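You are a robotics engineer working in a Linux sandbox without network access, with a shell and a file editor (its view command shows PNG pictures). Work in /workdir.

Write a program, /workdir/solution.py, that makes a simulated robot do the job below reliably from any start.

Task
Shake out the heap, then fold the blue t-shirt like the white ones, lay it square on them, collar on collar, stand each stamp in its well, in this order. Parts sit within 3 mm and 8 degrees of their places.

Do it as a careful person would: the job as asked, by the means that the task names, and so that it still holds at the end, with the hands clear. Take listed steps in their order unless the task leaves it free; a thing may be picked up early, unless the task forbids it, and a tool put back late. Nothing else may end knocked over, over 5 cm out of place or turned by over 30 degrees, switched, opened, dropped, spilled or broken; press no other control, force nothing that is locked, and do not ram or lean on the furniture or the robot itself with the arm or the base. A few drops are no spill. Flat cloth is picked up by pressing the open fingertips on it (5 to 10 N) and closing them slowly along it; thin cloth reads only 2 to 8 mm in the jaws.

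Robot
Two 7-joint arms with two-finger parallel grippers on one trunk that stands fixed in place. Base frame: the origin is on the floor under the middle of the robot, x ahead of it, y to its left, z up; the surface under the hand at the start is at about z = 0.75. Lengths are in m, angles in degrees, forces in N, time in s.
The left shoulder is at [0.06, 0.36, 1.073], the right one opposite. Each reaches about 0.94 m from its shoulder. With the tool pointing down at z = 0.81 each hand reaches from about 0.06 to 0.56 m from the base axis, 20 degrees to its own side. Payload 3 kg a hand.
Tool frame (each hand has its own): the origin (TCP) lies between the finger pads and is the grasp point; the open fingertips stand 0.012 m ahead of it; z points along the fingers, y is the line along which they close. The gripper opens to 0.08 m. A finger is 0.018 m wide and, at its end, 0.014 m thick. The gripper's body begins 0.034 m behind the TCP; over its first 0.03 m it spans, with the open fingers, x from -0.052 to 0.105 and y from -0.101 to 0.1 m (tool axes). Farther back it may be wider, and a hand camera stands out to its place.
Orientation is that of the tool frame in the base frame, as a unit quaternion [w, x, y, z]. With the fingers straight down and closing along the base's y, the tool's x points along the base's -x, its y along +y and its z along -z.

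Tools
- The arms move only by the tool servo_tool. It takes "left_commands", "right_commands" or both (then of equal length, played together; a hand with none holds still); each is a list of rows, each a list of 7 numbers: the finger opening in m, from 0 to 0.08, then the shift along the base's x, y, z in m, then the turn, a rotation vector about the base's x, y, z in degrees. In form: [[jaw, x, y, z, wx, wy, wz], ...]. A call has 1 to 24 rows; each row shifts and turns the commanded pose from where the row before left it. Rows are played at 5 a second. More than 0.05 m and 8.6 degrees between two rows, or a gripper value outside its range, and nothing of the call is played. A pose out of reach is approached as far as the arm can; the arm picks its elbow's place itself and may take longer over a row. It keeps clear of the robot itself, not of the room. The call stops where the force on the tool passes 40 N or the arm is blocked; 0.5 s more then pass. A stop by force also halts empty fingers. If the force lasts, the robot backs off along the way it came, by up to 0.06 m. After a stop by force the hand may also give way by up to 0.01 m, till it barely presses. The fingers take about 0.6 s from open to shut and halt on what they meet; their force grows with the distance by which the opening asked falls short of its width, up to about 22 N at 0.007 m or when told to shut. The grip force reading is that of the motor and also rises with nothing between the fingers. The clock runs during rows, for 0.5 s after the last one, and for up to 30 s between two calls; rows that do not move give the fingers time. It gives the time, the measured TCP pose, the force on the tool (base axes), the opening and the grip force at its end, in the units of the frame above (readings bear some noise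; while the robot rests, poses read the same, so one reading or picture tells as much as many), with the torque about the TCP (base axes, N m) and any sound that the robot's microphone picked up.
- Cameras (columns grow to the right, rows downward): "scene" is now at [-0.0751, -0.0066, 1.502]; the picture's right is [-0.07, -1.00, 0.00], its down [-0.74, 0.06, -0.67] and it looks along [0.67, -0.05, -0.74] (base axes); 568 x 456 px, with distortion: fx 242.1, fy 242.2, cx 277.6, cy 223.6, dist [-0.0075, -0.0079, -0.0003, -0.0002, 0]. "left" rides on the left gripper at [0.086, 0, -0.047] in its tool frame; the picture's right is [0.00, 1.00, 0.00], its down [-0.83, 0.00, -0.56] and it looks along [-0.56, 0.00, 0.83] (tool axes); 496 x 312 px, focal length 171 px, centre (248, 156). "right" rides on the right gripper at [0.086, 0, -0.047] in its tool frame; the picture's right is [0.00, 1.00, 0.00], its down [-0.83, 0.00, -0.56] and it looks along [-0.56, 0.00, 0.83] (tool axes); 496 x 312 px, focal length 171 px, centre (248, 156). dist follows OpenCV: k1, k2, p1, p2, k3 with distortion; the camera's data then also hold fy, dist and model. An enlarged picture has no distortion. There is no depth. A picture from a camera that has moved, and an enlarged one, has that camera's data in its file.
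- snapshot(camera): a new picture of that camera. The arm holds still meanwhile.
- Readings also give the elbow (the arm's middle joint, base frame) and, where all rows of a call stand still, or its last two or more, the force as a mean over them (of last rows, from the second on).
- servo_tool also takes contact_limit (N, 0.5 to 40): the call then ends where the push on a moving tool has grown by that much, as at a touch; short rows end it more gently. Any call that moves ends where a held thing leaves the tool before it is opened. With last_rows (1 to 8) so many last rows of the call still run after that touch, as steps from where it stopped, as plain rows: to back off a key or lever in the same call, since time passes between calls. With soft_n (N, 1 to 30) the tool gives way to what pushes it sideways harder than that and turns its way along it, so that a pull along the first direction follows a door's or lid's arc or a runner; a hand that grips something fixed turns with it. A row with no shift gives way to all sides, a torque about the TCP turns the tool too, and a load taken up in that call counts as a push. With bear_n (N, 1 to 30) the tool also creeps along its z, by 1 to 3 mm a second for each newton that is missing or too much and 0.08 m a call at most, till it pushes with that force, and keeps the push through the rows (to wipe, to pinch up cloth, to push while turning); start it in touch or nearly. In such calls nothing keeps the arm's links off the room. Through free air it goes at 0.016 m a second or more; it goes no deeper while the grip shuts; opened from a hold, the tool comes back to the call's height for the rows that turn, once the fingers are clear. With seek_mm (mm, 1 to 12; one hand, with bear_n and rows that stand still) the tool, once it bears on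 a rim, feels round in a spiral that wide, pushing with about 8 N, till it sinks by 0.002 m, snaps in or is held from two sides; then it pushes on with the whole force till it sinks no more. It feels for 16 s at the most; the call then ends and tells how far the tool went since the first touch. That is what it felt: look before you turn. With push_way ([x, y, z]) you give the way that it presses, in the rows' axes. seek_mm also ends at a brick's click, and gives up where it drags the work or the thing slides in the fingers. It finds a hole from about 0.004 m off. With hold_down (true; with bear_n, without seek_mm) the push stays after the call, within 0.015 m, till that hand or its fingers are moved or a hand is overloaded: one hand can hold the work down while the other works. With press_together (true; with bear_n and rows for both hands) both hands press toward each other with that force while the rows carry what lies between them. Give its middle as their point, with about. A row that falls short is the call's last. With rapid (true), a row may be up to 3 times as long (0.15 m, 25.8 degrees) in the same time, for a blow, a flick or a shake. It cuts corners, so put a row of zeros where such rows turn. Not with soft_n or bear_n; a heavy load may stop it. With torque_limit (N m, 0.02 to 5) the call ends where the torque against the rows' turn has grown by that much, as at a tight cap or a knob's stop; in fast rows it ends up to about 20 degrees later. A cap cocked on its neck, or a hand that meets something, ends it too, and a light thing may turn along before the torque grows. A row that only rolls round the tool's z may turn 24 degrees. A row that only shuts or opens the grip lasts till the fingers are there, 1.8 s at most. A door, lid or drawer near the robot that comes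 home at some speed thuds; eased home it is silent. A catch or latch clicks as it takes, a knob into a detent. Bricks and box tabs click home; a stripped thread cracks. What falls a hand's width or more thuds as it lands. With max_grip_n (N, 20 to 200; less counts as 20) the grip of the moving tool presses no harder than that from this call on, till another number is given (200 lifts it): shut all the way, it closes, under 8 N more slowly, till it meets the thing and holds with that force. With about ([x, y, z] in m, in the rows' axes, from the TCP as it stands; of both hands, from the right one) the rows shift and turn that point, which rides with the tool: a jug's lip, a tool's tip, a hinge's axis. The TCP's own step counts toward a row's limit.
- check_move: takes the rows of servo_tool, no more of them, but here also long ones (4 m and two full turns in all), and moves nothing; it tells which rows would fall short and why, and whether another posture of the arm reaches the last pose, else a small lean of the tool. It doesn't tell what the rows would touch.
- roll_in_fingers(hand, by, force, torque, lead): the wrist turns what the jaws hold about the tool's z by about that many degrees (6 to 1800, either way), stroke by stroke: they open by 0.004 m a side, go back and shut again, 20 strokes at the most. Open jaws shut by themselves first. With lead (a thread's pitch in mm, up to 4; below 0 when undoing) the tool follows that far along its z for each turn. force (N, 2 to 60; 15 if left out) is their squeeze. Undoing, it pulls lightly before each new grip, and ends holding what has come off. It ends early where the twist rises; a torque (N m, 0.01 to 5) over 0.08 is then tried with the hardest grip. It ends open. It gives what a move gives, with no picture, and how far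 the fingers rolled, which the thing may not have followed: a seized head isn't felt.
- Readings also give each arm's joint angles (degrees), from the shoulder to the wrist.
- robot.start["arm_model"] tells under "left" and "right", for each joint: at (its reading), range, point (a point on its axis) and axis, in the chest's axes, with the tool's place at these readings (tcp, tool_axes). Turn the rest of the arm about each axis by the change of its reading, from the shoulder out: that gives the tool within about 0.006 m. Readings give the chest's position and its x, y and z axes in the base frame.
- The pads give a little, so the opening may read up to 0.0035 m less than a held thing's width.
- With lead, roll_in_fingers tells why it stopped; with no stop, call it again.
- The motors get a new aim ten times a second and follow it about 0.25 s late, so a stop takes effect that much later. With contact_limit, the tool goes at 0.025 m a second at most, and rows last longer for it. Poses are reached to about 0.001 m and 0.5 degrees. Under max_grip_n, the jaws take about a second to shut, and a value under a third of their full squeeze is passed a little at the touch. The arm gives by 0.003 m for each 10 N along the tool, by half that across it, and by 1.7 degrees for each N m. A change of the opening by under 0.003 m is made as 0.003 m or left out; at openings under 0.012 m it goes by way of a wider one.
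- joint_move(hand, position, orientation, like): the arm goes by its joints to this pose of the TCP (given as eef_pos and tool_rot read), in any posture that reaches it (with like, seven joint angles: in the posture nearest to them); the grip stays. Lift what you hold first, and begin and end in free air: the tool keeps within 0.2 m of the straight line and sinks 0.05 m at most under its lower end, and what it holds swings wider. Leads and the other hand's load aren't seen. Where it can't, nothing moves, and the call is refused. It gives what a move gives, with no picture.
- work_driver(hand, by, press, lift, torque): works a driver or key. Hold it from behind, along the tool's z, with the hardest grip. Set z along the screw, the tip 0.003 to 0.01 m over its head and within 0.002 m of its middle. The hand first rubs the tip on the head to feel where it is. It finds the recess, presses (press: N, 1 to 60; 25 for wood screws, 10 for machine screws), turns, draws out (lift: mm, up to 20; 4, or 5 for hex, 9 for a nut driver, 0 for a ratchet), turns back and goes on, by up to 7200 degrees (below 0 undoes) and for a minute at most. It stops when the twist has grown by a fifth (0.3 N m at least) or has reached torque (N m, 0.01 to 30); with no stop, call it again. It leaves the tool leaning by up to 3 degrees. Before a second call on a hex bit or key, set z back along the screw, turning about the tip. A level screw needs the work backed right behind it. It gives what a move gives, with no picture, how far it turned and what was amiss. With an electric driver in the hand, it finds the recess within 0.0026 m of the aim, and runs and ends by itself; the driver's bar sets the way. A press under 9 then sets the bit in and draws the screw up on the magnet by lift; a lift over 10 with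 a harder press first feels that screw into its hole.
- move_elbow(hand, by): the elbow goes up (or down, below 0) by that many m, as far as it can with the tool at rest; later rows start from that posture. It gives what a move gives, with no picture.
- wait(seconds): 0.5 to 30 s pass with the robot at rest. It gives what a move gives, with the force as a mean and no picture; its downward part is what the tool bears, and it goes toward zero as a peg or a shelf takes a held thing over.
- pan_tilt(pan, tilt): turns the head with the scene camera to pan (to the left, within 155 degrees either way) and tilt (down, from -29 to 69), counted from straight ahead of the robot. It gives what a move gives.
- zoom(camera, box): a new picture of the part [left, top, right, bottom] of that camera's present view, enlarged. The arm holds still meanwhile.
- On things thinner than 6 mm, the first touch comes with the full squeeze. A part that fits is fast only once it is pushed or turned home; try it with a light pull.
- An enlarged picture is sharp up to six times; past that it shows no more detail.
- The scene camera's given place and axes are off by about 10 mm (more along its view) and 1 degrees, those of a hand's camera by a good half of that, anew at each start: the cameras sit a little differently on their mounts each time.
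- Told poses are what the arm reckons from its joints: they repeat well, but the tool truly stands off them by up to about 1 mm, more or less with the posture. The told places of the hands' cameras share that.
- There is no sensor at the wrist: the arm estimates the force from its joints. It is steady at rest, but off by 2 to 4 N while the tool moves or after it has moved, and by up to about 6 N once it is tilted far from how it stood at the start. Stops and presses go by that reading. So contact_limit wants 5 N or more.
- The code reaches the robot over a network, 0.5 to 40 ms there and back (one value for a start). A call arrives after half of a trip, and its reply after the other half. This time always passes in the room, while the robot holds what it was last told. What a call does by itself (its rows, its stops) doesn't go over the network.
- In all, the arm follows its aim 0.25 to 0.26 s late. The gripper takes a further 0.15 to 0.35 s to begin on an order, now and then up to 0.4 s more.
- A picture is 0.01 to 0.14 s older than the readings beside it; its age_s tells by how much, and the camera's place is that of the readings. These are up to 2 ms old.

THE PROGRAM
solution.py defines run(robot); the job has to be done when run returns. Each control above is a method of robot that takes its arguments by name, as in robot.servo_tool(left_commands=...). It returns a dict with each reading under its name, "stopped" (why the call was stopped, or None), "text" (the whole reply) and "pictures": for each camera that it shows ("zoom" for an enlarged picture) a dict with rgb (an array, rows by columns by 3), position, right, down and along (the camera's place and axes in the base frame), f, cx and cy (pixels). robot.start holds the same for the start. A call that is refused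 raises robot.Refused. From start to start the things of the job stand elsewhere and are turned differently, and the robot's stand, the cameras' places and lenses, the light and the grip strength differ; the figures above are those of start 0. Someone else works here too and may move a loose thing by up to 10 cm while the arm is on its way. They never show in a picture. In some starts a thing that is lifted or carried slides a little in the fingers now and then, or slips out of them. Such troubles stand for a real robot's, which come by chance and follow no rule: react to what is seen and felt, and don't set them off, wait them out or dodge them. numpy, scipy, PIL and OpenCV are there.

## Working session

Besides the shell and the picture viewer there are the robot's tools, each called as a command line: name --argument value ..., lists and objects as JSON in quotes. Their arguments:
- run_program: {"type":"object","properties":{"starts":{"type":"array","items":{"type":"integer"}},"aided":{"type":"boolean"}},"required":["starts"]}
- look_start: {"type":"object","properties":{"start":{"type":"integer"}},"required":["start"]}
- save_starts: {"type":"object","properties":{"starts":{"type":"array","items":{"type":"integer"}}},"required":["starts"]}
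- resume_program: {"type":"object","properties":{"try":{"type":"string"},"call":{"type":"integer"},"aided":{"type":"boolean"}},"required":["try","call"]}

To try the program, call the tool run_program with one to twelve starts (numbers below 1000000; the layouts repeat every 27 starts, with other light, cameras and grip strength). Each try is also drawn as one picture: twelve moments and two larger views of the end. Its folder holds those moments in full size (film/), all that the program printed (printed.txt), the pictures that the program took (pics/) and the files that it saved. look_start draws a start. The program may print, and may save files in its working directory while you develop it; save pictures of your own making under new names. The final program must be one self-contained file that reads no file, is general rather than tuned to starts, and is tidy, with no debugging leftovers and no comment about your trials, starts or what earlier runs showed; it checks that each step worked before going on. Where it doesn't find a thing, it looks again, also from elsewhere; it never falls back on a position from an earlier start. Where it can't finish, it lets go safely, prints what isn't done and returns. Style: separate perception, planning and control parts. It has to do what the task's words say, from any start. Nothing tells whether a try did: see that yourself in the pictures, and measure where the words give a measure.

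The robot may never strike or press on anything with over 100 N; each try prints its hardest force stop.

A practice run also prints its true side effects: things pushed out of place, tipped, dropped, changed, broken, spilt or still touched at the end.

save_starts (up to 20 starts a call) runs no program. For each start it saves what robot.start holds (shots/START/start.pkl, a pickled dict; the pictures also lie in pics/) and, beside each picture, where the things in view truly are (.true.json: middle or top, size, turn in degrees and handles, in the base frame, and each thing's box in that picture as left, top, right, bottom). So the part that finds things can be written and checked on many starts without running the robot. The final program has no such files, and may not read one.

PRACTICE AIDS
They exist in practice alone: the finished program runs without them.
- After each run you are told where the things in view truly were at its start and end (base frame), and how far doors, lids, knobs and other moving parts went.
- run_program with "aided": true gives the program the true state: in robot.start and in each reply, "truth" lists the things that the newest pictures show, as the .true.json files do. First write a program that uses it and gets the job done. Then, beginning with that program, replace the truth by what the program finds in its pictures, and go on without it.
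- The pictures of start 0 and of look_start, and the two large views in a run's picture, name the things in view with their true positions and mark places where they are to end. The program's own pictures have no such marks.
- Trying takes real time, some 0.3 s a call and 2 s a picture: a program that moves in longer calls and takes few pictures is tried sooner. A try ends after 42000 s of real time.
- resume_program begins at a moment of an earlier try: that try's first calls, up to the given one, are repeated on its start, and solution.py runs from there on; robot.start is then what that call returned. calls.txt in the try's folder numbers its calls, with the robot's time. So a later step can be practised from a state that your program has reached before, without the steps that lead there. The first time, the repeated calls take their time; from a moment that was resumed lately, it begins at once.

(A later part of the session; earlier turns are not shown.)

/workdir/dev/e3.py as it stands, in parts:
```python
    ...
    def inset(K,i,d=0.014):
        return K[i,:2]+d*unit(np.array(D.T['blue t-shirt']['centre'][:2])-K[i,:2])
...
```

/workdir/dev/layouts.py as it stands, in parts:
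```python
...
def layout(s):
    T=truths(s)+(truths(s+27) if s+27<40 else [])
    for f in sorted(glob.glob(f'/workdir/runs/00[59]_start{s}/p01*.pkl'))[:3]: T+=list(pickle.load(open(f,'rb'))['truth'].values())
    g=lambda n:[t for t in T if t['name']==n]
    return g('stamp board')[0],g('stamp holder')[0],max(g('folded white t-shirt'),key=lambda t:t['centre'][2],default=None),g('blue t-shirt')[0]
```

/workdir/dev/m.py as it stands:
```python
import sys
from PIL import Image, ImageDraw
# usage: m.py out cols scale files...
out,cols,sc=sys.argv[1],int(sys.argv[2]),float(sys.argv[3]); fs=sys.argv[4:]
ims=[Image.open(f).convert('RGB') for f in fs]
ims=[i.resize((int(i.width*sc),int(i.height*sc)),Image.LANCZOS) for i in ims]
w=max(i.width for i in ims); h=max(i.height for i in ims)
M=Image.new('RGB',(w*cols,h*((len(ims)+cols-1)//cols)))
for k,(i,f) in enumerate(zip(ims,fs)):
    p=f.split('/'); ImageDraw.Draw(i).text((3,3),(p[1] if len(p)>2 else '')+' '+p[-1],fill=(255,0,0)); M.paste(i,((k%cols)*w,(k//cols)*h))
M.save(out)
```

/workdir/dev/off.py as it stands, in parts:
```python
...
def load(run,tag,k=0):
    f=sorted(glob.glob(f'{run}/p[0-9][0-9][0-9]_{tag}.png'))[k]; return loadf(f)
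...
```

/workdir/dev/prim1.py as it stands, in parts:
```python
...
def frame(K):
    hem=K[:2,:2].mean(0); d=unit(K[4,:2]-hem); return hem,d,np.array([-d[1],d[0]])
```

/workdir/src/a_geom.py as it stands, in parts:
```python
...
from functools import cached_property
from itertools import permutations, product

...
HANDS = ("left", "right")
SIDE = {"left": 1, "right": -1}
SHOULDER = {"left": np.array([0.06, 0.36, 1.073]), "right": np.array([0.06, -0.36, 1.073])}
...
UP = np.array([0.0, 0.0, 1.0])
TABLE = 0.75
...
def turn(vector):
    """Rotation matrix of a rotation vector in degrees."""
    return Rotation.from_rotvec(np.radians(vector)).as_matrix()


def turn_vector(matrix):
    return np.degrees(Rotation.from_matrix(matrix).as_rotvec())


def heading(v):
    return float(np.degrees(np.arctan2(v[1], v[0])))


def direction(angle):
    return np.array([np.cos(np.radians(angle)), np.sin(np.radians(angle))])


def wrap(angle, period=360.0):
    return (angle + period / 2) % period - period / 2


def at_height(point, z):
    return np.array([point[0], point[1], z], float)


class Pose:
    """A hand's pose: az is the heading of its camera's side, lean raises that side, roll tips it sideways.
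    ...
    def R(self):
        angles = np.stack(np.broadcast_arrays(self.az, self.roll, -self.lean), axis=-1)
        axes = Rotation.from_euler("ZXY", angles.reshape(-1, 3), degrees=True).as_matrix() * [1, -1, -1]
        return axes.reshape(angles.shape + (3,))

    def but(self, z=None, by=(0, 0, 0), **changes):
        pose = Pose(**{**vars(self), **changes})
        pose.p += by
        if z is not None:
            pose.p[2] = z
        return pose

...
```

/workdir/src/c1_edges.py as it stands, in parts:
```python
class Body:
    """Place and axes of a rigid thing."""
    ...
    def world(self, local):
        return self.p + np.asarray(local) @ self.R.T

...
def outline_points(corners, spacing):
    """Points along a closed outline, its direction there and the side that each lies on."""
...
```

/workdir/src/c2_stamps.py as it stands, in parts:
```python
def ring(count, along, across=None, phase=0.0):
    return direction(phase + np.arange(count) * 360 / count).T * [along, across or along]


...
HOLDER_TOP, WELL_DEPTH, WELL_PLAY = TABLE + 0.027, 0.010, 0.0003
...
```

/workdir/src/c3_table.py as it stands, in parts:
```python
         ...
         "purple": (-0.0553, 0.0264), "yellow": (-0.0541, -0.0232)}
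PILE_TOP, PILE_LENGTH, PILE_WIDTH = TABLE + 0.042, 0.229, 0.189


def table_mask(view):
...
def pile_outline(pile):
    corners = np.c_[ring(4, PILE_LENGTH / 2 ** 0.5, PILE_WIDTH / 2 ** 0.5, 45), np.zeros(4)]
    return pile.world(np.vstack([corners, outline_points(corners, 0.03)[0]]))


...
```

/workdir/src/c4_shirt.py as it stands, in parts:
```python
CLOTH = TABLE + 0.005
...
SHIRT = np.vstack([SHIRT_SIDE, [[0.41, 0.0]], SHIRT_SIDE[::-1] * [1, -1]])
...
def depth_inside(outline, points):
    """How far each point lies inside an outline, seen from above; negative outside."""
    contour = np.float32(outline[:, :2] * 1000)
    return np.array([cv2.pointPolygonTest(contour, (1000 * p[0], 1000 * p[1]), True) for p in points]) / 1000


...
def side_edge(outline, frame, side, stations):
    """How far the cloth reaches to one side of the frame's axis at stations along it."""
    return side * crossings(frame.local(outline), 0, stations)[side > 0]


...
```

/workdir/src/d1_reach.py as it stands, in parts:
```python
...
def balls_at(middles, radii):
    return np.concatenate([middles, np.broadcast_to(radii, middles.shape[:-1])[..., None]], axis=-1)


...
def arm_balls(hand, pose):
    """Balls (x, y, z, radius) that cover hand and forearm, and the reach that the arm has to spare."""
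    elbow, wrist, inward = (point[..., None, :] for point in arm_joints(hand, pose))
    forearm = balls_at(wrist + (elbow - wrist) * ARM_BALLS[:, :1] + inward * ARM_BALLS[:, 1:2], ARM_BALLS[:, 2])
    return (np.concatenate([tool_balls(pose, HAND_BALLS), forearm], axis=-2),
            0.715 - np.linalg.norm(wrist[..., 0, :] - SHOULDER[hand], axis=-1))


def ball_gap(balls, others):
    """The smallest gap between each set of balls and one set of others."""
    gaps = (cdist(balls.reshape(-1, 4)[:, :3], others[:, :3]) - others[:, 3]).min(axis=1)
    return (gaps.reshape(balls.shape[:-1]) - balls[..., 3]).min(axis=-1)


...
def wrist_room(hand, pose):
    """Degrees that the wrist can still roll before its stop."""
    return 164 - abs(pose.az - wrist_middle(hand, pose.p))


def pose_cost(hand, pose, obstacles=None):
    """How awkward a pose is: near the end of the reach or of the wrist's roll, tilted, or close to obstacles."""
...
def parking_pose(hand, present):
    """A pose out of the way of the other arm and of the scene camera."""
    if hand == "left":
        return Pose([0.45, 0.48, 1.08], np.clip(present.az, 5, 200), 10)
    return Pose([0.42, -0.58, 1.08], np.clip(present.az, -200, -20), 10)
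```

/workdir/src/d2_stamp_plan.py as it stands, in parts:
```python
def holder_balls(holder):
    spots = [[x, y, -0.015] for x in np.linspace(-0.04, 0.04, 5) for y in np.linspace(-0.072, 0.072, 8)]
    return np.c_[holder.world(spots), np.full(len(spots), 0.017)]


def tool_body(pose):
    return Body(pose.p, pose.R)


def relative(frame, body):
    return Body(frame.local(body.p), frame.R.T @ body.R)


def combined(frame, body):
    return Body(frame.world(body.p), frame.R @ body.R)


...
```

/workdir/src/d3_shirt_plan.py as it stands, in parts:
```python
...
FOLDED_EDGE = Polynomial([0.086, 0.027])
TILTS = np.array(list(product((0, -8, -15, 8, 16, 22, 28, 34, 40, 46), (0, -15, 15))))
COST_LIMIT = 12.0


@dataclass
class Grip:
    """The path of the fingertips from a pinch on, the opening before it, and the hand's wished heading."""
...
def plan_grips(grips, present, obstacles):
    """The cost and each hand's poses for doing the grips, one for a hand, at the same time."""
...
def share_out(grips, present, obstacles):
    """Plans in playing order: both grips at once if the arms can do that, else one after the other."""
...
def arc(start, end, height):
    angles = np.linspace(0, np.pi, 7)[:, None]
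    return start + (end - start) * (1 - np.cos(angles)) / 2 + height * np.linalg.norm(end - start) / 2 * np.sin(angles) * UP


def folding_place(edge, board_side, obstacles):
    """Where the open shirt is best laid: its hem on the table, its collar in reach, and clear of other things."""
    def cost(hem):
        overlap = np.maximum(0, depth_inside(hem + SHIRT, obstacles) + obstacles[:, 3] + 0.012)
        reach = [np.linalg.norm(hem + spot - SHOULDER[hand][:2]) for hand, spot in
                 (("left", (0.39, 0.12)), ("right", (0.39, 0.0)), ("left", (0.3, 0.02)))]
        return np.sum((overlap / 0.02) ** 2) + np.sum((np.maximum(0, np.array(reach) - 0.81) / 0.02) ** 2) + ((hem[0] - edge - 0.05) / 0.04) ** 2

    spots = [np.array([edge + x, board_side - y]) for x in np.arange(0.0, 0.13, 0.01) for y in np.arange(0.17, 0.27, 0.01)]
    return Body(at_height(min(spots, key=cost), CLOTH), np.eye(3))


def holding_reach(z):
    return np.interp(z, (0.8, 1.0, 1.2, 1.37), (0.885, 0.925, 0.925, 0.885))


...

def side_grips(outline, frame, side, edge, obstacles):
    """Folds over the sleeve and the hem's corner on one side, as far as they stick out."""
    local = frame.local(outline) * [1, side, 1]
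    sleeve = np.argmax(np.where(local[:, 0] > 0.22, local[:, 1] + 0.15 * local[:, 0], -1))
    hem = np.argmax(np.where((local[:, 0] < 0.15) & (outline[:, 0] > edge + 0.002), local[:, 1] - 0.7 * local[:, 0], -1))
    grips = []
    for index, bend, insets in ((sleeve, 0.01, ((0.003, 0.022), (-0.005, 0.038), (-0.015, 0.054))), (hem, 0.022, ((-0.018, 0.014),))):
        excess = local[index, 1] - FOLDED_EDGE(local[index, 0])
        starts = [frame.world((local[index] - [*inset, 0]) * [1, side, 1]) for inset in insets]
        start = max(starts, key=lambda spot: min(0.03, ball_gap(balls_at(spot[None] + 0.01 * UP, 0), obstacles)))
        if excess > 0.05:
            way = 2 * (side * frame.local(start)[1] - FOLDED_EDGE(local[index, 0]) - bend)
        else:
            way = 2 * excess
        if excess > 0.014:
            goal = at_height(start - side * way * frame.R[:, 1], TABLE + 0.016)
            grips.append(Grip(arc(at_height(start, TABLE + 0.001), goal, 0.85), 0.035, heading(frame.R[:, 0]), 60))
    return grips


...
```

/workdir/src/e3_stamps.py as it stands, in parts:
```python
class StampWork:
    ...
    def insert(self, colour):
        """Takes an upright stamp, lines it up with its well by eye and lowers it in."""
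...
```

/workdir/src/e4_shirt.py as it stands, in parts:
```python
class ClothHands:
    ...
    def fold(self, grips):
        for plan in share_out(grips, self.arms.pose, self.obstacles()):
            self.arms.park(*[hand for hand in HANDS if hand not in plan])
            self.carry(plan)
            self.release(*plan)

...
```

```bash
cd /workdir && ls runs/017_start9/*.png runs/016_start9/*.png; cat runs/017_start9/log.txt | cut -c1-220 | grep -v press | head -40; python dev/m.py v/a.png 4 0.75 runs/016_start9/p001*.png runs/016_start9/p002*.png runs/017_start9/p00[1-6]*.png
```

```text
runs/016_start9/film.png
runs/016_start9/p001_hang_by_hem.png
runs/016_start9/p002_run.png
runs/016_start9/p003_run.png
runs/016_start9/p004_fold_sides.png
runs/016_start9/p005_fold_sides.png
runs/016_start9/p006_fold_sides.png
runs/016_start9/p007_fold_sides.png
runs/016_start9/p008_fold_hem.png
runs/016_start9/p009_search.png
runs/016_start9/p010_stack.png
runs/016_start9/p011_stack.png
runs/016_start9/p012_stack.png
runs/017_start9/film.png
runs/017_start9/p001_fold_sides.png
runs/017_start9/p002_fold_sides.png
runs/017_start9/p003_fold_sides.png
runs/017_start9/p004_fold_sides.png
runs/017_start9/p005_fold_hem.png
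runs/017_start9/p006_turn_over.png
runs/017_start9/p007_search.png
runs/017_start9/p008_search.png
runs/017_start9/p009_stack.png
runs/017_start9/p010_stack.png
runs/017_start9/p011_stack.png
runs/017_start9/p012_run.png
231/0 bench 9 l [0.45, 0.48, 1.081] w=0.08 F=[-0.6, 0.6, 0.8] q=[-21, -30, 3, 150, 4, 51, -195] | r [0.512, -0.241, 1.175] w=0.0794 F=[-1.3, 0.1, -0.5] q=[-4, -31, 18, 140, 5, 46, -169]
231/0 place [ 0.42  -0.24   0.755] edge 0.42
233/7   side 1 [ 0.417 -0.247  0.755] 5 [166. 147. 151. 157. 169. 184. 163.] 2
233/8     plan 1.5 {'r': (35, [16, 0, 0, 0, 0, 0, 0]), 'l': (5, [28, 28, 28, 28, 28, 28, 28])}
247/263     carried {'r': 0.0038, 'l': 0.0026}
255/332   side 1 [ 0.415 -0.227  0.755] 0 [85. 92. 96. 97. 91. 86. 85.] 0
255/332   side -1 [ 0.414 -0.227  0.755] 1 [157. 158. 157. 159. 196. 194. 170.] 2
255/333     plan 1.0 {'r': (1, [0, 0, 0, 0, 0, 0, 0]), 'l': (-14, [28, 28, 28, 28, 28, 28, 28])}
268/547     carried {'r': 0.0051, 'l': 0.0029}
274/597   side -1 [ 0.411 -0.249  0.755] 5 [ 78.  85.  91.  92.  93. 101. 103.] 0
274/598     plan 3.1 {'l': (-43, [28, 28, 28, 28, 28, 28, 28, 28]), 'r': (-88, [-15, -15, -15, -15, -15, -15, -15, -15])}
290/854     carried {'l': 0.0035, 'r': 0.0022}
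297/931   packet [ 0.571 -0.236  0.755] 0 [-0.003 -0.091  0.   ] [0.217 0.096 0.   ]
297/933     plan 1.8 {'l': (-45, [28, 28, 28, 28, 28, 28, 28, 28, 28]), 'r': (-90, [0, 0, 0, 0, 0, 0, 0, 0, 0])}
314/1248     carried {'l': 0.0042, 'r': 0.0054}
320/1290   turned [ 0.758 -0.25   0.755] 166 [-0.002 -0.1    0.   ] [0.244 0.112 0.   ] 0.8
331/1405     carried {'r': 0.0032}
335/1465   pile while hanging [0.0264 0.0106 0.    ]
339/1529   set l [0.45, 0.48, 1.079] w=0.0797 F=[-0.8, 1.6, -0.8] q=[-34, -31, 16, 150, 14, 52, -203] | r [0.499, -0.582, 0.818] w=0.0032 F=[0.5, 0.6, 1.1] q=[6, 22, -30, 137, 24, 26, 30]
345/1572   stacked [-0.107 -0.103  0.01 ] [0.137 0.125 0.01 ] 0.836
345/1572 STACKED
```

View /workdir/v/a.png

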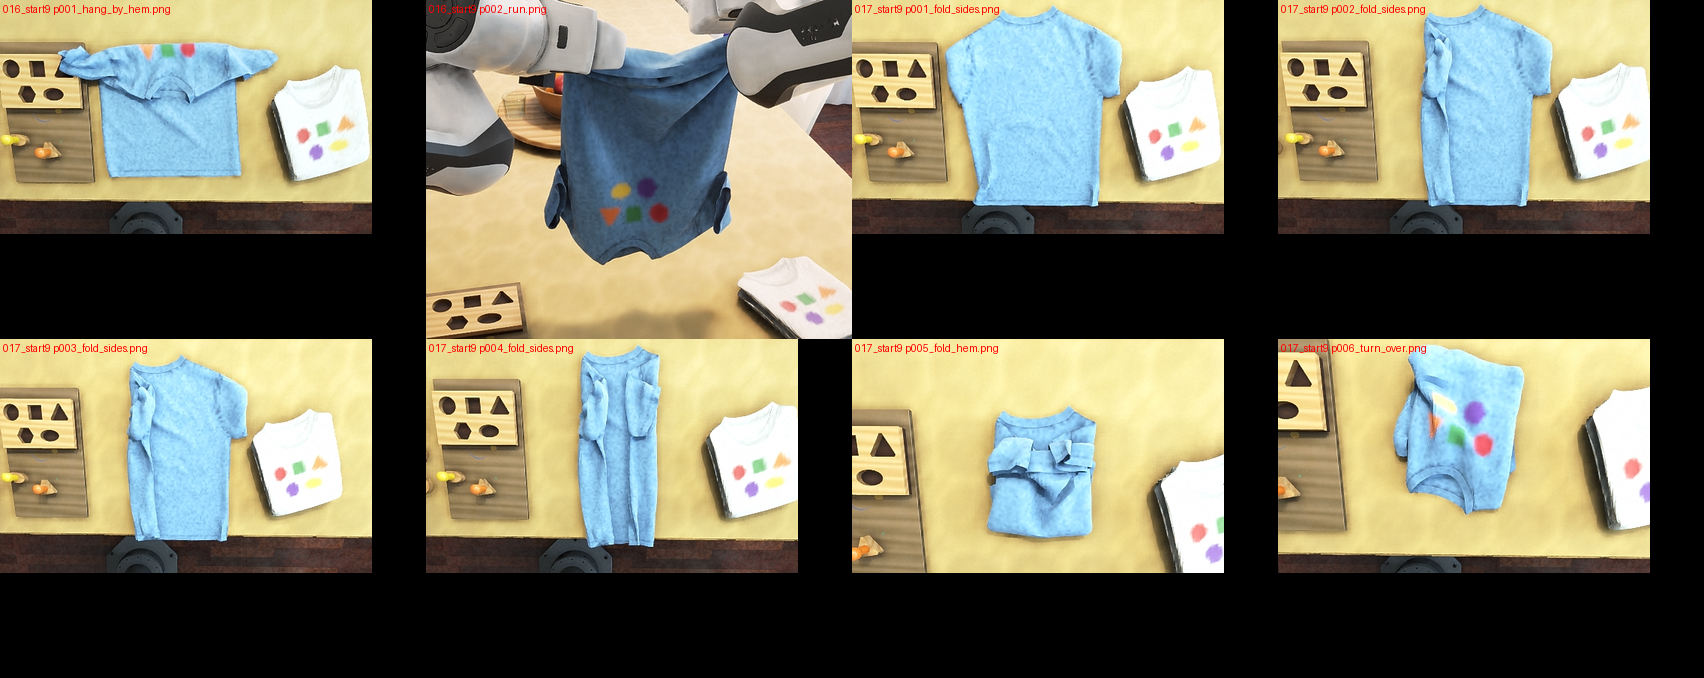

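```bash
cd /workdir && cat > /tmp/t.py <<'E'
exec(open('dev/off.py').read()); sys.path.insert(0,'dev'); from layouts import layout
for s in range(27):
    b,h,p,sh=layout(s); o=np.array(b['centre'][:2])-[0.576,0.126]
    print(s,'edge %.3f board %.3f'%(0.372+o[0],0.031+o[1]),'pile',p and (np.round(p['centre'][:2],3).tolist(),round(wrap(p['yaw']+90))))
print(pickle.load(open('runs/017_start9/p012_run.pkl','rb'))['truth']['blue t-shirt'])
print(pickle.load(open('runs/017_start9/p012_run.pkl','rb'))['truth']['folded white t-shirt'])
print({k:(v['centre'],v.get('size')) for k,v in pickle.load(open('runs/013_start9/p030'+[f for f in os.listdir('runs/013_start9') if f.startswith('p030') and f.endswith('pkl')][0][4:],'rb'))['truth'].items() if 'stamp' not in k})
E
python /tmp/t.py
```

```text
0 edge 0.372 board 0.031 pile ([0.588, -0.493], 7)
1 edge 0.322 board -0.019 pile ([0.541, -0.643], 27)
2 edge 0.422 board 0.031 pile ([0.598, -0.579], -9)
3 edge 0.372 board -0.019 pile ([0.555, -0.586], 1)
4 edge 0.372 board 0.181 pile ([0.581, -0.42], 10)
5 edge 0.422 board 0.131 pile ([0.63, -0.411], -24)
6 edge 0.422 board 0.081 pile ([0.604, -0.518], 23)
7 edge 0.372 board 0.031 pile ([0.572, -0.588], 33)
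8 edge 0.422 board 0.031 pile None
9 edge 0.422 board -0.019 pile ([0.613, -0.533], 22)
10 edge 0.422 board 0.131 pile ([0.627, -0.434], 10)
11 edge 0.422 board 0.031 pile ([0.609, -0.552], -19)
12 edge 0.372 board 0.031 pile ([0.56, -0.548], 8)
13 edge 0.372 board 0.081 pile None
14 edge 0.472 board 0.031 pile ([0.714, -0.523], 29)
15 edge 0.322 board 0.131 pile ([0.571, -0.413], -22)
16 edge 0.472 board 0.181 pile ([0.68, -0.457], 28)
17 edge 0.322 board 0.031 pile ([0.531, -0.509], 21)
18 edge 0.372 board 0.031 pile None
19 edge 0.372 board 0.031 pile ([0.548, -0.564], 22)
20 edge 0.472 board 0.131 pile ([0.67, -0.424], 24)
21 edge 0.272 board 0.031 pile ([0.472, -0.611], 19)
22 edge 0.372 board 0.081 pile ([0.566, -0.503], 9)
23 edge 0.372 board 0.081 pile ([0.56, -0.537], -6)
24 edge 0.372 board -0.019 pile ([0.596, -0.62], 29)
25 edge 0.272 board -0.019 pile ([0.499, -0.591], -8)
26 edge 0.372 board 0.081 pile ([0.586, -0.454], -25)
{'name': 'blue t-shirt', 'centre': [0.613, -0.541, 0.807], 'corners': [[0.724, -0.617, 0.805], [0.646, -0.402, 0.774], [0.489, -0.547, 0.801], [0.523, -0.626, 0.808]], 'top_z': 0.836, 'own_corners': [[0.689, -0.508, 0.794], [0.701, -0.54, 0.797], [0.714, -0.586, 0.782], [0.644, -0.417, 0.751]], 'lies_open': 0.27, 'neck': [0.721, -0.574, 0.818]}
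{'name': 'folded white t-shirt', 'centre': [0.579, -0.55, 0.781], 'size': [0.189, 0.229, 0.021], 'yaw': -73.0, 'tilt': 0, 'foot_top_z': [0.771, 0.792]}
{'blue t-shirt': ([0.645, -0.288, 0.782], None), 'folded white t-shirt': ([0.613, -0.533, 0.781], [0.189, 0.229, 0.021])}
```

```bash
cd /workdir && cp -r src src_v6 && cat > /tmp/e.py <<'E'
import sys; sys.path.insert(0,'dev'); from ed import *
f='src/d3_shirt_plan.py'
sub(f,'def folding_place','def holding_reach','''def floor_at(points, board):
    """The height of what lies under points: the table, or the board that has this corner."""
    offset = np.asarray(points)[..., :2] - board
    return TABLE + BOARD[2] * np.all((offset > 0) & (offset < BOARD[:2]), axis=-1)


def folding_place(edge, board, obstacles):
    """Where the open shirt is best laid: its hem far but in reach, its collar on the table, and clear of other things."""
    def cost(frame):
        outline = frame.world(np.c_[SHIRT, np.zeros(len(SHIRT))])
        overlap = depth_inside(outline, obstacles).max() + 0.025
        reach = np.linalg.norm((frame.world([0.016, -0.07, 0]) - SHOULDER["left"])[:2])
        excess = np.array([overlap / 0.015, (reach - 0.84) / 0.01, (edge + 0.02 - outline[:, 0].min()) / 0.025,
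                           (outline[:, 1].max() + 0.01 - board[1]) / 0.05])
        return np.sum(np.maximum(0, excess) ** 2) + 10 * reach

    return min((Body([x, board[1] - y, CLOTH], turn(180 * UP))
                for x in np.arange(0.77, 0.95, 0.005) for y in np.arange(0.16, 0.27, 0.005)), key=cost)


''')
sub(f,'def side_grips',None,'''def side_grips(outline, frame, side, edge, board, obstacles):
    """Folds over the sleeve and the hem's corner on one side, as far as they stick out."""
    def room(spot):
        level = np.ptp(floor_at(spot[:2] + ring(4, 0.014, 0.042, 45), board)) == 0 and spot[0] > edge + 0.012
        return min(0.03, ball_gap(balls_at(spot[None] + 0.01 * UP, 0), obstacles)) + level

    local = frame.local(outline) * [1, side, 1]
    sleeve = np.argmax(np.where((local[:, 0] > 0.22) & (outline[:, 0] > edge + 0.012), local[:, 1] + 0.15 * local[:, 0], -1))
    hem = np.argmax(np.where(local[:, 0] < 0.15, local[:, 1] - 0.7 * local[:, 0], -1))
    grips = []
    for index, bend, insets in ((sleeve, 0.01, np.linspace((0.003, 0.022), (-0.021, 0.086), 9)), (hem, 0.022, [(-0.018, 0.014)])):
        excess = local[index, 1] - FOLDED_EDGE(local[index, 0])
        start = max((frame.world((local[index] - [*inset, 0]) * [1, side, 1]) for inset in insets
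                     if inset[1] < max(0.025, excess - 0.04)), key=room)
        if excess > 0.05:
            way = 2 * (side * frame.local(start)[1] - FOLDED_EDGE(local[index, 0]) - bend)
        else:
            way = 2 * excess
        if excess > 0.014:
            goal = at_height(start - side * way * frame.R[:, 1], TABLE + 0.016)
            start = at_height(start, floor_at(start, board) + 0.001)
            grips.append(Grip(arc(start, goal, 0.85), 0.035, heading(frame.R[:, 0]), 60))
    return grips


def end_corners(outline, frame):
    """How far from the axis of a panel, which points toward the robot, each hand pinches the panel's far end."""
    return {hand: -SIDE[hand] * (side_edge(outline, frame, -SIDE[hand], np.array([0.03]))[0] - 0.016) for hand in HANDS}


def hem_grips(outline, frame):
    """Folds the lower part of the long strip over toward the collar."""
    crease = SHIRT[:, 0].max() - PILE_LENGTH - 0.02
    over = arc(np.array([0.016, 0, 0.02]), np.array([2 * crease - 0.016, 0, 0.03]), 0.7)
    return [Grip(frame.world(np.vstack([[0.016, 0, -0.001], over]) + [0, y, 0]), 0.032, heading(frame.R[:, 1]), 90)
            for y in end_corners(outline, frame).values()]


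def hinging_pose(hand, point, ahead, rolls=range(-36, 37, 3)):
    """The pose in which a hand holds the fold of a packet that points along a heading; it may tip about the fold."""
    upright = Pose(point, ahead - 90, FOLD_LEAN[hand], jaw=0.04)
    return upright.but(roll=rolls[np.argmin(pose_cost(hand, upright.but(roll=np.array(rolls))))])


def stacking_plan(outline, packet, pile):
    """Each hand's poses that take the packet by its fold, hang it up and lay it face up on the pile."""
    corners, ahead, plan = end_corners(outline, packet), heading(-packet.R[:, 0]), {}
    for hand, y in corners.items():
        across = SIDE[hand] * (corners["right"] - corners["left"]) / 2
        plan[hand] = ([hinging_pose(hand, packet.world([0.016, y, 0.021]), ahead, [0])]
                      + [hinging_pose(hand, packet.world([x, y, z]), ahead) for x, z in LIFT]
                      + [hinging_pose(hand, pile.world([x, across, z]), heading(pile.R[:, 0])) for x, z in DRAPE])
    return plan


def stacking_cost(pile, outline, edge):
    """How badly the pile would lie for both hands to lay on it the packet with this outline; under 1 is good."""
    reach = [np.linalg.norm((pile.world([x, 0.075, 0]) - SHOULDER["left"])[:2]) for x, _ in (DRAPE[0], DRAPE[-1])]
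    rim = pile_outline(pile)
    excess = np.array([(reach[0] - 0.885) / 0.02, (reach[1] - 0.845) / 0.02, (abs(heading(pile.R[:, 0]) - 10) - 10) / 25,
                       (depth_inside(outline[::8], rim).max() + 0.035) / 0.025, (edge + 0.01 - rim[:, 0].min()) / 0.025])
    return np.linalg.norm(np.maximum(0, excess))


def plan_push(pile, side, lean, cost):
    """The right hand's poses that push the pile sideways (1: to its left) with both fingertips, along the arc
    whose end has the least cost."""
    options = []
    for drift, bend in product(range(-24, 25, 6), np.linspace(-5, 5, 11)):
        line = 0.012 * side * bend - np.tan(np.radians(drift)) * PILE_WIDTH / 2
        if -0.08 < line < 0.062:
            step = Body(at_height(0.01 * direction(side * (90 - drift)), 0), turn(np.degrees(0.01 * bend) * UP))
            track = list(accumulate([step] * 32, combined, initial=pile))
            options += [(cost(track[n]) + n / 40 + abs(drift) / 100 + abs(bend) / 30, line, track[:n + 1]) for n in range(1, 33)]
    _, line, track = min(options, key=lambda option: option[0])
    touch = [np.clip(line, -0.05, 0.025), -side * (PILE_WIDTH / 2 + 0.009 + 0.008 * np.sin(np.radians(lean))), TABLE + 0.02 - PILE_TOP]
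    poses = [Pose(body.world(touch), heading(body.R[:, 0]) - 180 - 90 * side, lean) for body in track]
    return [poses[0].but(by=-0.025 * side * pile.R[:, 1]), *poses[::-2][::-1]]
''')
rep(f,'COST_LIMIT = 12.0\n','''COST_LIMIT = 12.0
FOLD_LEAN = {"left": 28.0, "right": -4.0}
LIFT = ((0.04, 0.11), (0.1, 0.21), (0.11, 0.3))
DRAPE = ((0.125, 0.275), (0.11, 0.228), (0.045, 0.178), (-0.035, 0.103), (-0.1, 0.04))
''')
rep('src/a_geom.py','from itertools import permutations, product','from itertools import accumulate, permutations, product')
rep('src/c3_table.py','TABLE + 0.042, 0.229, 0.189\n','TABLE + 0.042, 0.229, 0.189\nBOARD = np.array([0.31, 0.19, 0.009])\n')
E
python /tmp/e.py && cat > dev/k1.py <<'E'
exec(open('dev/off.py').read()); sys.path.insert(0,'dev'); from layouts import layout; import time
class Trouble(Exception): pass
for s in map(int,sys.argv[1:] or range(27)):
    b,h,p,sh=layout(s); o=np.array(b['centre'][:2])-[0.576,0.126]
    if not p: continue
    edge=0.372+o[0]; board=np.array([0.421,0.031])+o; pile=Body(at_height(p['centre'],PILE_TOP),turn(wrap(p['yaw']+90)*UP)); holder=Body(at_height(h['centre'],HOLDER_TOP),np.eye(3))
    obs=np.vstack([holder_balls(holder),balls_at(pile_outline(pile)-0.015*UP,0.015)])
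    pl=folding_place(edge,board,obs); T=outline_points(np.c_[SHIRT,np.zeros(13)],0.002)[0]; now={k:parking_pose(k,Pose([0,0,0],0)) for k in HANDS}; C=[]
    LOG=lambda *a:C.append(a[1])
    for side in (1,-1): share_out(side_grips(pl.world(T),pl,side,edge,board,obs),now,obs)
    T[:,1]=T[:,1].clip(-0.09,0.09); share_out(hem_grips(pl.world(T),pl),now,obs)
    T[:,0]=np.maximum(T[:,0],0.208); out=pl.world(T); pk=Body(pl.world([0.208,0,0]),pl.R); t0=time.time()
    P=plan_push(pile,1,12,lambda q:stacking_cost(q,out,edge)); dt=time.time()-t0
    def after(pile,P,side): 
        a=Body(P[0].p+0.025*side*pile.R[:,1],P[0].R); return combined(tool_body(P[-1]),relative(a,pile))
    new=after(pile,P,1); plan=stacking_plan(out,pk,new); B={k:[arm_balls(k,q) for q in plan[k]] for k in HANDS}
    Q=plan_push(new,-1,45,lambda q:np.hypot(np.linalg.norm(q.p-pile.p)/0.02,turn_vector(q.R@pile.R.T)[2]/10)); back=after(new,Q,-1)
    print(s,'over %.3f dy %.3f'%(edge-pl.p[0]+0.425,board[1]-pl.p[1]),np.array(C),'push',(new.p-pile.p)[:2].round(2),round(heading(pile.R[:,0])),round(heading(new.R[:,0])),'c%.1f'%stacking_cost(new,out,edge),'spare %.3f gap %.3f'%(min(x[1] for x in B['left']),min(ball_gap(x[0],y[0]) for x,y in zip(*B.values()))),'roll',[int(q.roll) for q in plan['left']][4::2],'wr',round(min(wrist_room('left',q) for q in plan['left'])),round(min(wrist_room('right',q) for q in P+Q)),'back %.3f %.0f'%(np.linalg.norm(back.p-pile.p),heading(back.R[:,0])))
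print(dt)
E
python dev/k1.py
```

```text
0 over 0.002 dy 0.185 [6.4 0.9 1.8] push [-0.02  0.1 ] 7 18 c0.0 spare 0.014 gap 0.038 roll [24, 0, 0] wr -20 59 back 0.002 7
1 over -0.023 dy 0.170 [2.7 1.3 1.8] push [-0.07  0.18] 27 16 c0.0 spare 0.013 gap 0.022 roll [27, 0, 0] wr -17 67 back 0.002 27
2 over 0.032 dy 0.160 [15.2  0.1  0.1 18.4  0.   0.4  1.8] push [-0.01  0.22] -9 16 c0.0 spare 0.016 gap 0.038 roll [21, 0, 0] wr -23 51 back 0.004 -9
3 over 0.017 dy 0.160 [2.9 1.4 1.8] push [-0.03  0.16] 1 19 c0.0 spare 0.014 gap 0.032 roll [24, 0, 0] wr -18 62 back 0.003 1
4 over -0.018 dy 0.240 [7.7 3.  2. ] push [-0.01  0.06] 10 10 c0.0 spare 0.013 gap 0.038 roll [21, 0, 0] wr -28 50 back 0.000 10
5 over -0.003 dy 0.170 [21.2  0.   0.2 34.6  0.   0.4  5.1] push [0.02 0.13] -24 13 c0.0 spare 0.017 gap 0.038 roll [21, 0, 0] wr -31 23 back 0.006 -24
6 over 0.017 dy 0.175 [18.4  0.1  0.1 36.5  0.   0.5  1.8] push [-0.03  0.14] 23 15 c0.0 spare 0.013 gap 0.038 roll [24, 0, 0] wr -26 58 back 0.001 23
7 over 0.002 dy 0.185 [6.4 0.9 1.8] push [-0.05  0.17] 33 12 c0.0 spare 0.014 gap 0.038 roll [24, 0, 0] wr -20 62 back 0.004 33
9 over 0.057 dy 0.160 [4.  1.4 1.8] push [-0.04  0.12] 22 22 c0.2 spare 0.010 gap 0.022 roll [30, 0, 0] wr -18 66 back 0.000 22
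10 over 0.007 dy 0.200 [22.1  0.1  0.1  2.3  3. ] push [-0.02  0.09] 10 15 c0.0 spare 0.014 gap 0.038 roll [24, 0, 0] wr -28 52 back 0.001 10
11 over 0.032 dy 0.160 [15.2  0.1  0.1 18.4  0.   0.4  1.8] push [-0.01  0.2 ] -19 15 c0.0 spare 0.015 gap 0.038 roll [24, 0, 0] wr -23 39 back 0.006 -19
12 over 0.002 dy 0.185 [6.4 0.9 1.8] push [-0.03  0.14] 8 16 c0.0 spare 0.016 gap 0.038 roll [21, 0, 0] wr -20 61 back 0.001 8
14 over 0.072 dy 0.160 [20.   0.1  0.1 24.9  0.   4.2  2.2] push [-0.08  0.15] 29 29 c0.4 spare 0.008 gap 0.011 roll [27, 0, 0] wr -24 68 back 0.000 29
15 over -0.023 dy 0.185 [1.2 0.8 1.8] push [0.02 0.09] -22 4 c0.0 spare 0.015 gap 0.038 roll [24, 0, 0] wr -26 27 back 0.004 -22
16 over 0.027 dy 0.185 [42.6  0.   0.4  2.7 14.7  1.3  1.1] push [-0.05  0.12] 28 21 c0.0 spare 0.014 gap 0.038 roll [21, 0, 0] wr -35 57 back 0.001 28
17 over -0.023 dy 0.215 [1.7 0.8 1.8] push [-0.02  0.06] 21 21 c0.0 spare 0.011 gap 0.014 roll [27, 0, 0] wr -17 71 back 0.000 21
19 over 0.002 dy 0.185 [6.4 0.9 1.8] push [-0.03  0.14] 22 14 c0.0 spare 0.014 gap 0.038 roll [27, 0, 0] wr -20 64 back 0.001 22
20 over 0.037 dy 0.165 [27.4  0.   0.2 42.7  0.   0.5 14.5  1.3  0.9] push [-0.04  0.1 ] 24 18 c0.0 spare 0.016 gap 0.038 roll [21, 0, 0] wr -32 53 back 0.001 24
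21 over -0.073 dy 0.215 [2.3 0.8 1.8] push [-0.05  0.13] 19 19 c0.0 spare 0.015 gap 0.036 roll [3, 0, 0] wr -17 77 back 0.000 19
22 over -0.008 dy 0.215 [9.5 1.7 1.8] push [-0.02  0.1 ] 9 15 c0.0 spare 0.015 gap 0.038 roll [27, 0, 0] wr -22 59 back 0.001 9
23 over -0.008 dy 0.215 [9.5 1.7 1.8] push [-0.01  0.13] -6 16 c0.0 spare 0.014 gap 0.038 roll [27, 0, 0] wr -22 53 back 0.004 -6
24 over 0.017 dy 0.160 [2.9 1.4 1.8] push [-0.06  0.2 ] 29 17 c0.0 spare 0.014 gap 0.038 roll [24, 0, 0] wr -18 65 back 0.002 29
25 over -0.073 dy 0.190 [5.5 0.8 1.8] push [-0.01  0.14] -8 16 c0.1 spare 0.014 gap 0.028 roll [27, 0, 0] wr -15 58 back 0.004 -8
26 over -0.008 dy 0.165 [4.  9.1 1.8] push [0.02 0.13] -25 12 c0.0 spare 0.014 gap 0.038 roll [18, 0, 0] wr -26 27 back 0.006 -25
0.6231980323791504
```

```bash
cd /workdir && cat > /tmp/e.py <<'E'
import sys; sys.path.insert(0,'dev'); from ed import *
f='src/d3_shirt_plan.py'
rep(f,'FOLD_LEAN = {"left": 28.0, "right": -4.0}\n','')
rep(f,'Pose(point, ahead - 90, FOLD_LEAN[hand], jaw=0.04)','Pose(point, ahead + 90 * SIDE[hand], -12.0, jaw=0.04)')
rep(f,'range(-36, 37, 3)','range(-45, 46, 3)')
rep(f,'(reach - 0.84) / 0.01','(reach - 0.85) / 0.01')
E
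python /tmp/e.py; python dev/k1.py 0 1 5 6 9 14 16 17 21 26 | cut -c1-200
cat > /tmp/t.py <<'E'
exec(open('dev/k1.py').read().split('    for side in')[0]+'''
    for side in (1,-1):
        G=side_grips(pl.world(T),pl,side,edge,board,obs)
        for hands in permutations(HANDS):
            c,plan=plan_grips(dict(zip(hands,G)),now,obs); print(s,side,hands,round(c,1),{h[0]:(round(q[0].az),[int(p.lean) for p in q],[int(p.roll) for p in q]) for h,q in plan.items()},np.round([ball_gap(arm_balls('left',a)[0],arm_balls('right',b)[0]) for a,b in zip(plan['left'],plan['right'])],3))
''')
E
python /tmp/t.py 6
```

```text
0 over -0.008 dy 0.185 [13.2  1.2  0.1  1.3  1.8] push [-0.02  0.1 ] 7 18 c0.0 spare -0.012 gap -0.017 roll [-39, -30, 0] wr 129 59 back 0.002 7
1 over -0.023 dy 0.190 [5.5 0.8 1.8] push [-0.07  0.18] 27 16 c0.0 spare -0.024 gap -0.024 roll [-36, -24, -6] wr 123 67 back 0.002 27
5 over -0.008 dy 0.170 [19.1  0.   0.2 41.6  0.   0.5  6.3] push [0.02 0.13] -24 13 c0.0 spare 0.013 gap 0.026 roll [-42, -9, 0] wr 144 23 back 0.006 -24
6 over 0.012 dy 0.185 [23.   0.1  0.1  2.8  2.1] push [-0.03  0.14] 23 15 c0.0 spare -0.008 gap -0.004 roll [-39, -21, 0] wr 134 58 back 0.001 23
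9 over 0.047 dy 0.160 [5.1 1.  2.2] push [-0.04  0.12] 22 22 c0.3 spare -0.028 gap -0.032 roll [-36, -24, -9] wr 125 66 back 0.000 22
14 over 0.062 dy 0.160 [23.7  0.1  0.1 35.5  0.   1.1  2.6] push [-0.08  0.15] 29 29 c0.4 spare -0.032 gap -0.047 roll [-33, -21, -3] wr 122 68 back 0.000 29
16 over 0.017 dy 0.185 [50.9  0.   0.7 11.2 19.9  1.4  1.3] push [-0.05  0.12] 28 21 c0.0 spare -0.004 gap -0.013 roll [-39, -21, 0] wr 132 57 back 0.001 28
17 over -0.023 dy 0.215 [1.7 0.8 1.8] push [-0.02  0.06] 21 21 c0.0 spare -0.030 gap -0.036 roll [-33, -21, -3] wr 121 71 back 0.000 21
21 over -0.073 dy 0.230 [3.2 0.9 1.8] push [-0.05  0.13] 19 19 c0.0 spare -0.018 gap -0.037 roll [-27, -15, 3] wr 117 77 back 0.000 19
26 over -0.008 dy 0.165 [4.  9.1 1.8] push [0.02 0.13] -25 12 c0.0 spare 0.013 gap 0.020 roll [-42, -9, 0] wr 141 27 back 0.006 -25
0.5213074684143066
6 1 ('left', 'right') 23.0 {'l': (-60, [28, 28, 28, 28, 28, 28, 28], [0, 0, 0, 0, 0, 0, 0]), 'r': (-60, [-8, -8, -8, -8, -8, 0, 0], [0, 0, 0, 0, 0, 0, 0])} [0.039 0.027 0.037 0.042 0.057 0.071 0.094]
6 1 ('right', 'left') 63.8 {'r': (-150, [-15, -15, -15, -15, -15, -15, -15], [0, 0, 0, 0, 0, 0, 0]), 'l': (-90, [40, 34, 34, 34, 34, 34, 34], [0, 15, 15, 15, 15, 15, 15])} [0.171 0.12  0.096 0.062 0.031 0.026 0.032]
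6 -1 ('left', 'right') 3.6 {'l': (15, [28, 28, 28, 28, 28, 28, 28], [0, 0, 0, 0, 0, 0, 0]), 'r': (45, [34, 28, 28, 22, 16, 16, 16], [0, 0, 0, 0, 0, 0, 0])} [0.042 0.043 0.041 0.044 0.05  0.054 0.058]
6 -1 ('right', 'left') 2.8 {'r': (0, [28, 28, 28, 28, 28, 28, 28], [0, 0, 0, 0, 0, 0, 0]), 'l': (-45, [16, 16, 16, 22, 22, 28, 28], [0, 0, 0, 0, 0, 0, 0])} [0.067 0.063 0.059 0.049 0.049 0.045 0.048]
```

```bash
cd /workdir && cat > /tmp/e.py <<'E'
import sys; sys.path.insert(0,'dev'); from ed import *
f='src/d3_shirt_plan.py'
sub(f,'def hinging_pose','def stacking_plan','''def hinging_pose(hand, point, ahead):
    """The pose in which a hand holds its corner of the fold of a packet that lies along a heading."""
    if hand == "right":
        return Pose(point, ahead - 90, np.interp(point[2], (PILE_TOP, TABLE + 0.2), (-10, -24)), jaw=0.04)
    return Pose(point, ahead - 50, np.interp(np.linalg.norm((point - SHOULDER[hand])[:2]), (0.84, 0.9), (24, 42)), jaw=0.04)


''')
rep(f,', ahead, [0])]',', ahead)]')
E
python /tmp/e.py; sed -i "s/\[int(q.roll) for q in plan\['left'\]\]/[int(q.lean) for q in plan['left']]/" dev/k1.py; python dev/k1.py 0 1 5 6 9 14 16 17 21 26 | sed 's/.*push//'
```

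```text
 [-0.02  0.1 ] 7 18 c0.0 spare 0.014 gap 0.040 roll [36, 27, 24] wr 19 59 back 0.002 7
 [-0.07  0.18] 27 16 c0.0 spare 0.011 gap 0.044 roll [36, 30, 24] wr 25 67 back 0.002 27
 [0.02 0.13] -24 13 c0.0 spare 0.020 gap 0.056 roll [35, 24, 24] wr 9 23 back 0.006 -24
 [-0.03  0.14] 23 15 c0.0 spare 0.016 gap 0.044 roll [37, 26, 24] wr 14 58 back 0.001 23
 [-0.04  0.12] 22 22 c0.3 spare 0.010 gap 0.037 roll [39, 31, 24] wr 21 66 back 0.000 22
 [-0.08  0.15] 29 29 c0.4 spare 0.008 gap 0.034 roll [38, 31, 25] wr 16 68 back 0.000 29
 [-0.05  0.12] 28 21 c0.0 spare 0.017 gap 0.040 roll [36, 25, 24] wr 5 57 back 0.001 28
 [-0.02  0.06] 21 21 c0.0 spare 0.009 gap 0.045 roll [36, 31, 25] wr 23 71 back 0.000 21
 [-0.05  0.13] 19 19 c0.0 spare 0.012 gap 0.027 roll [30, 25, 24] wr 24 77 back 0.000 19
 [0.02 0.13] -25 12 c0.0 spare 0.020 gap 0.053 roll [35, 24, 24] wr 14 27 back 0.006 -25
0.6659893989562988
```

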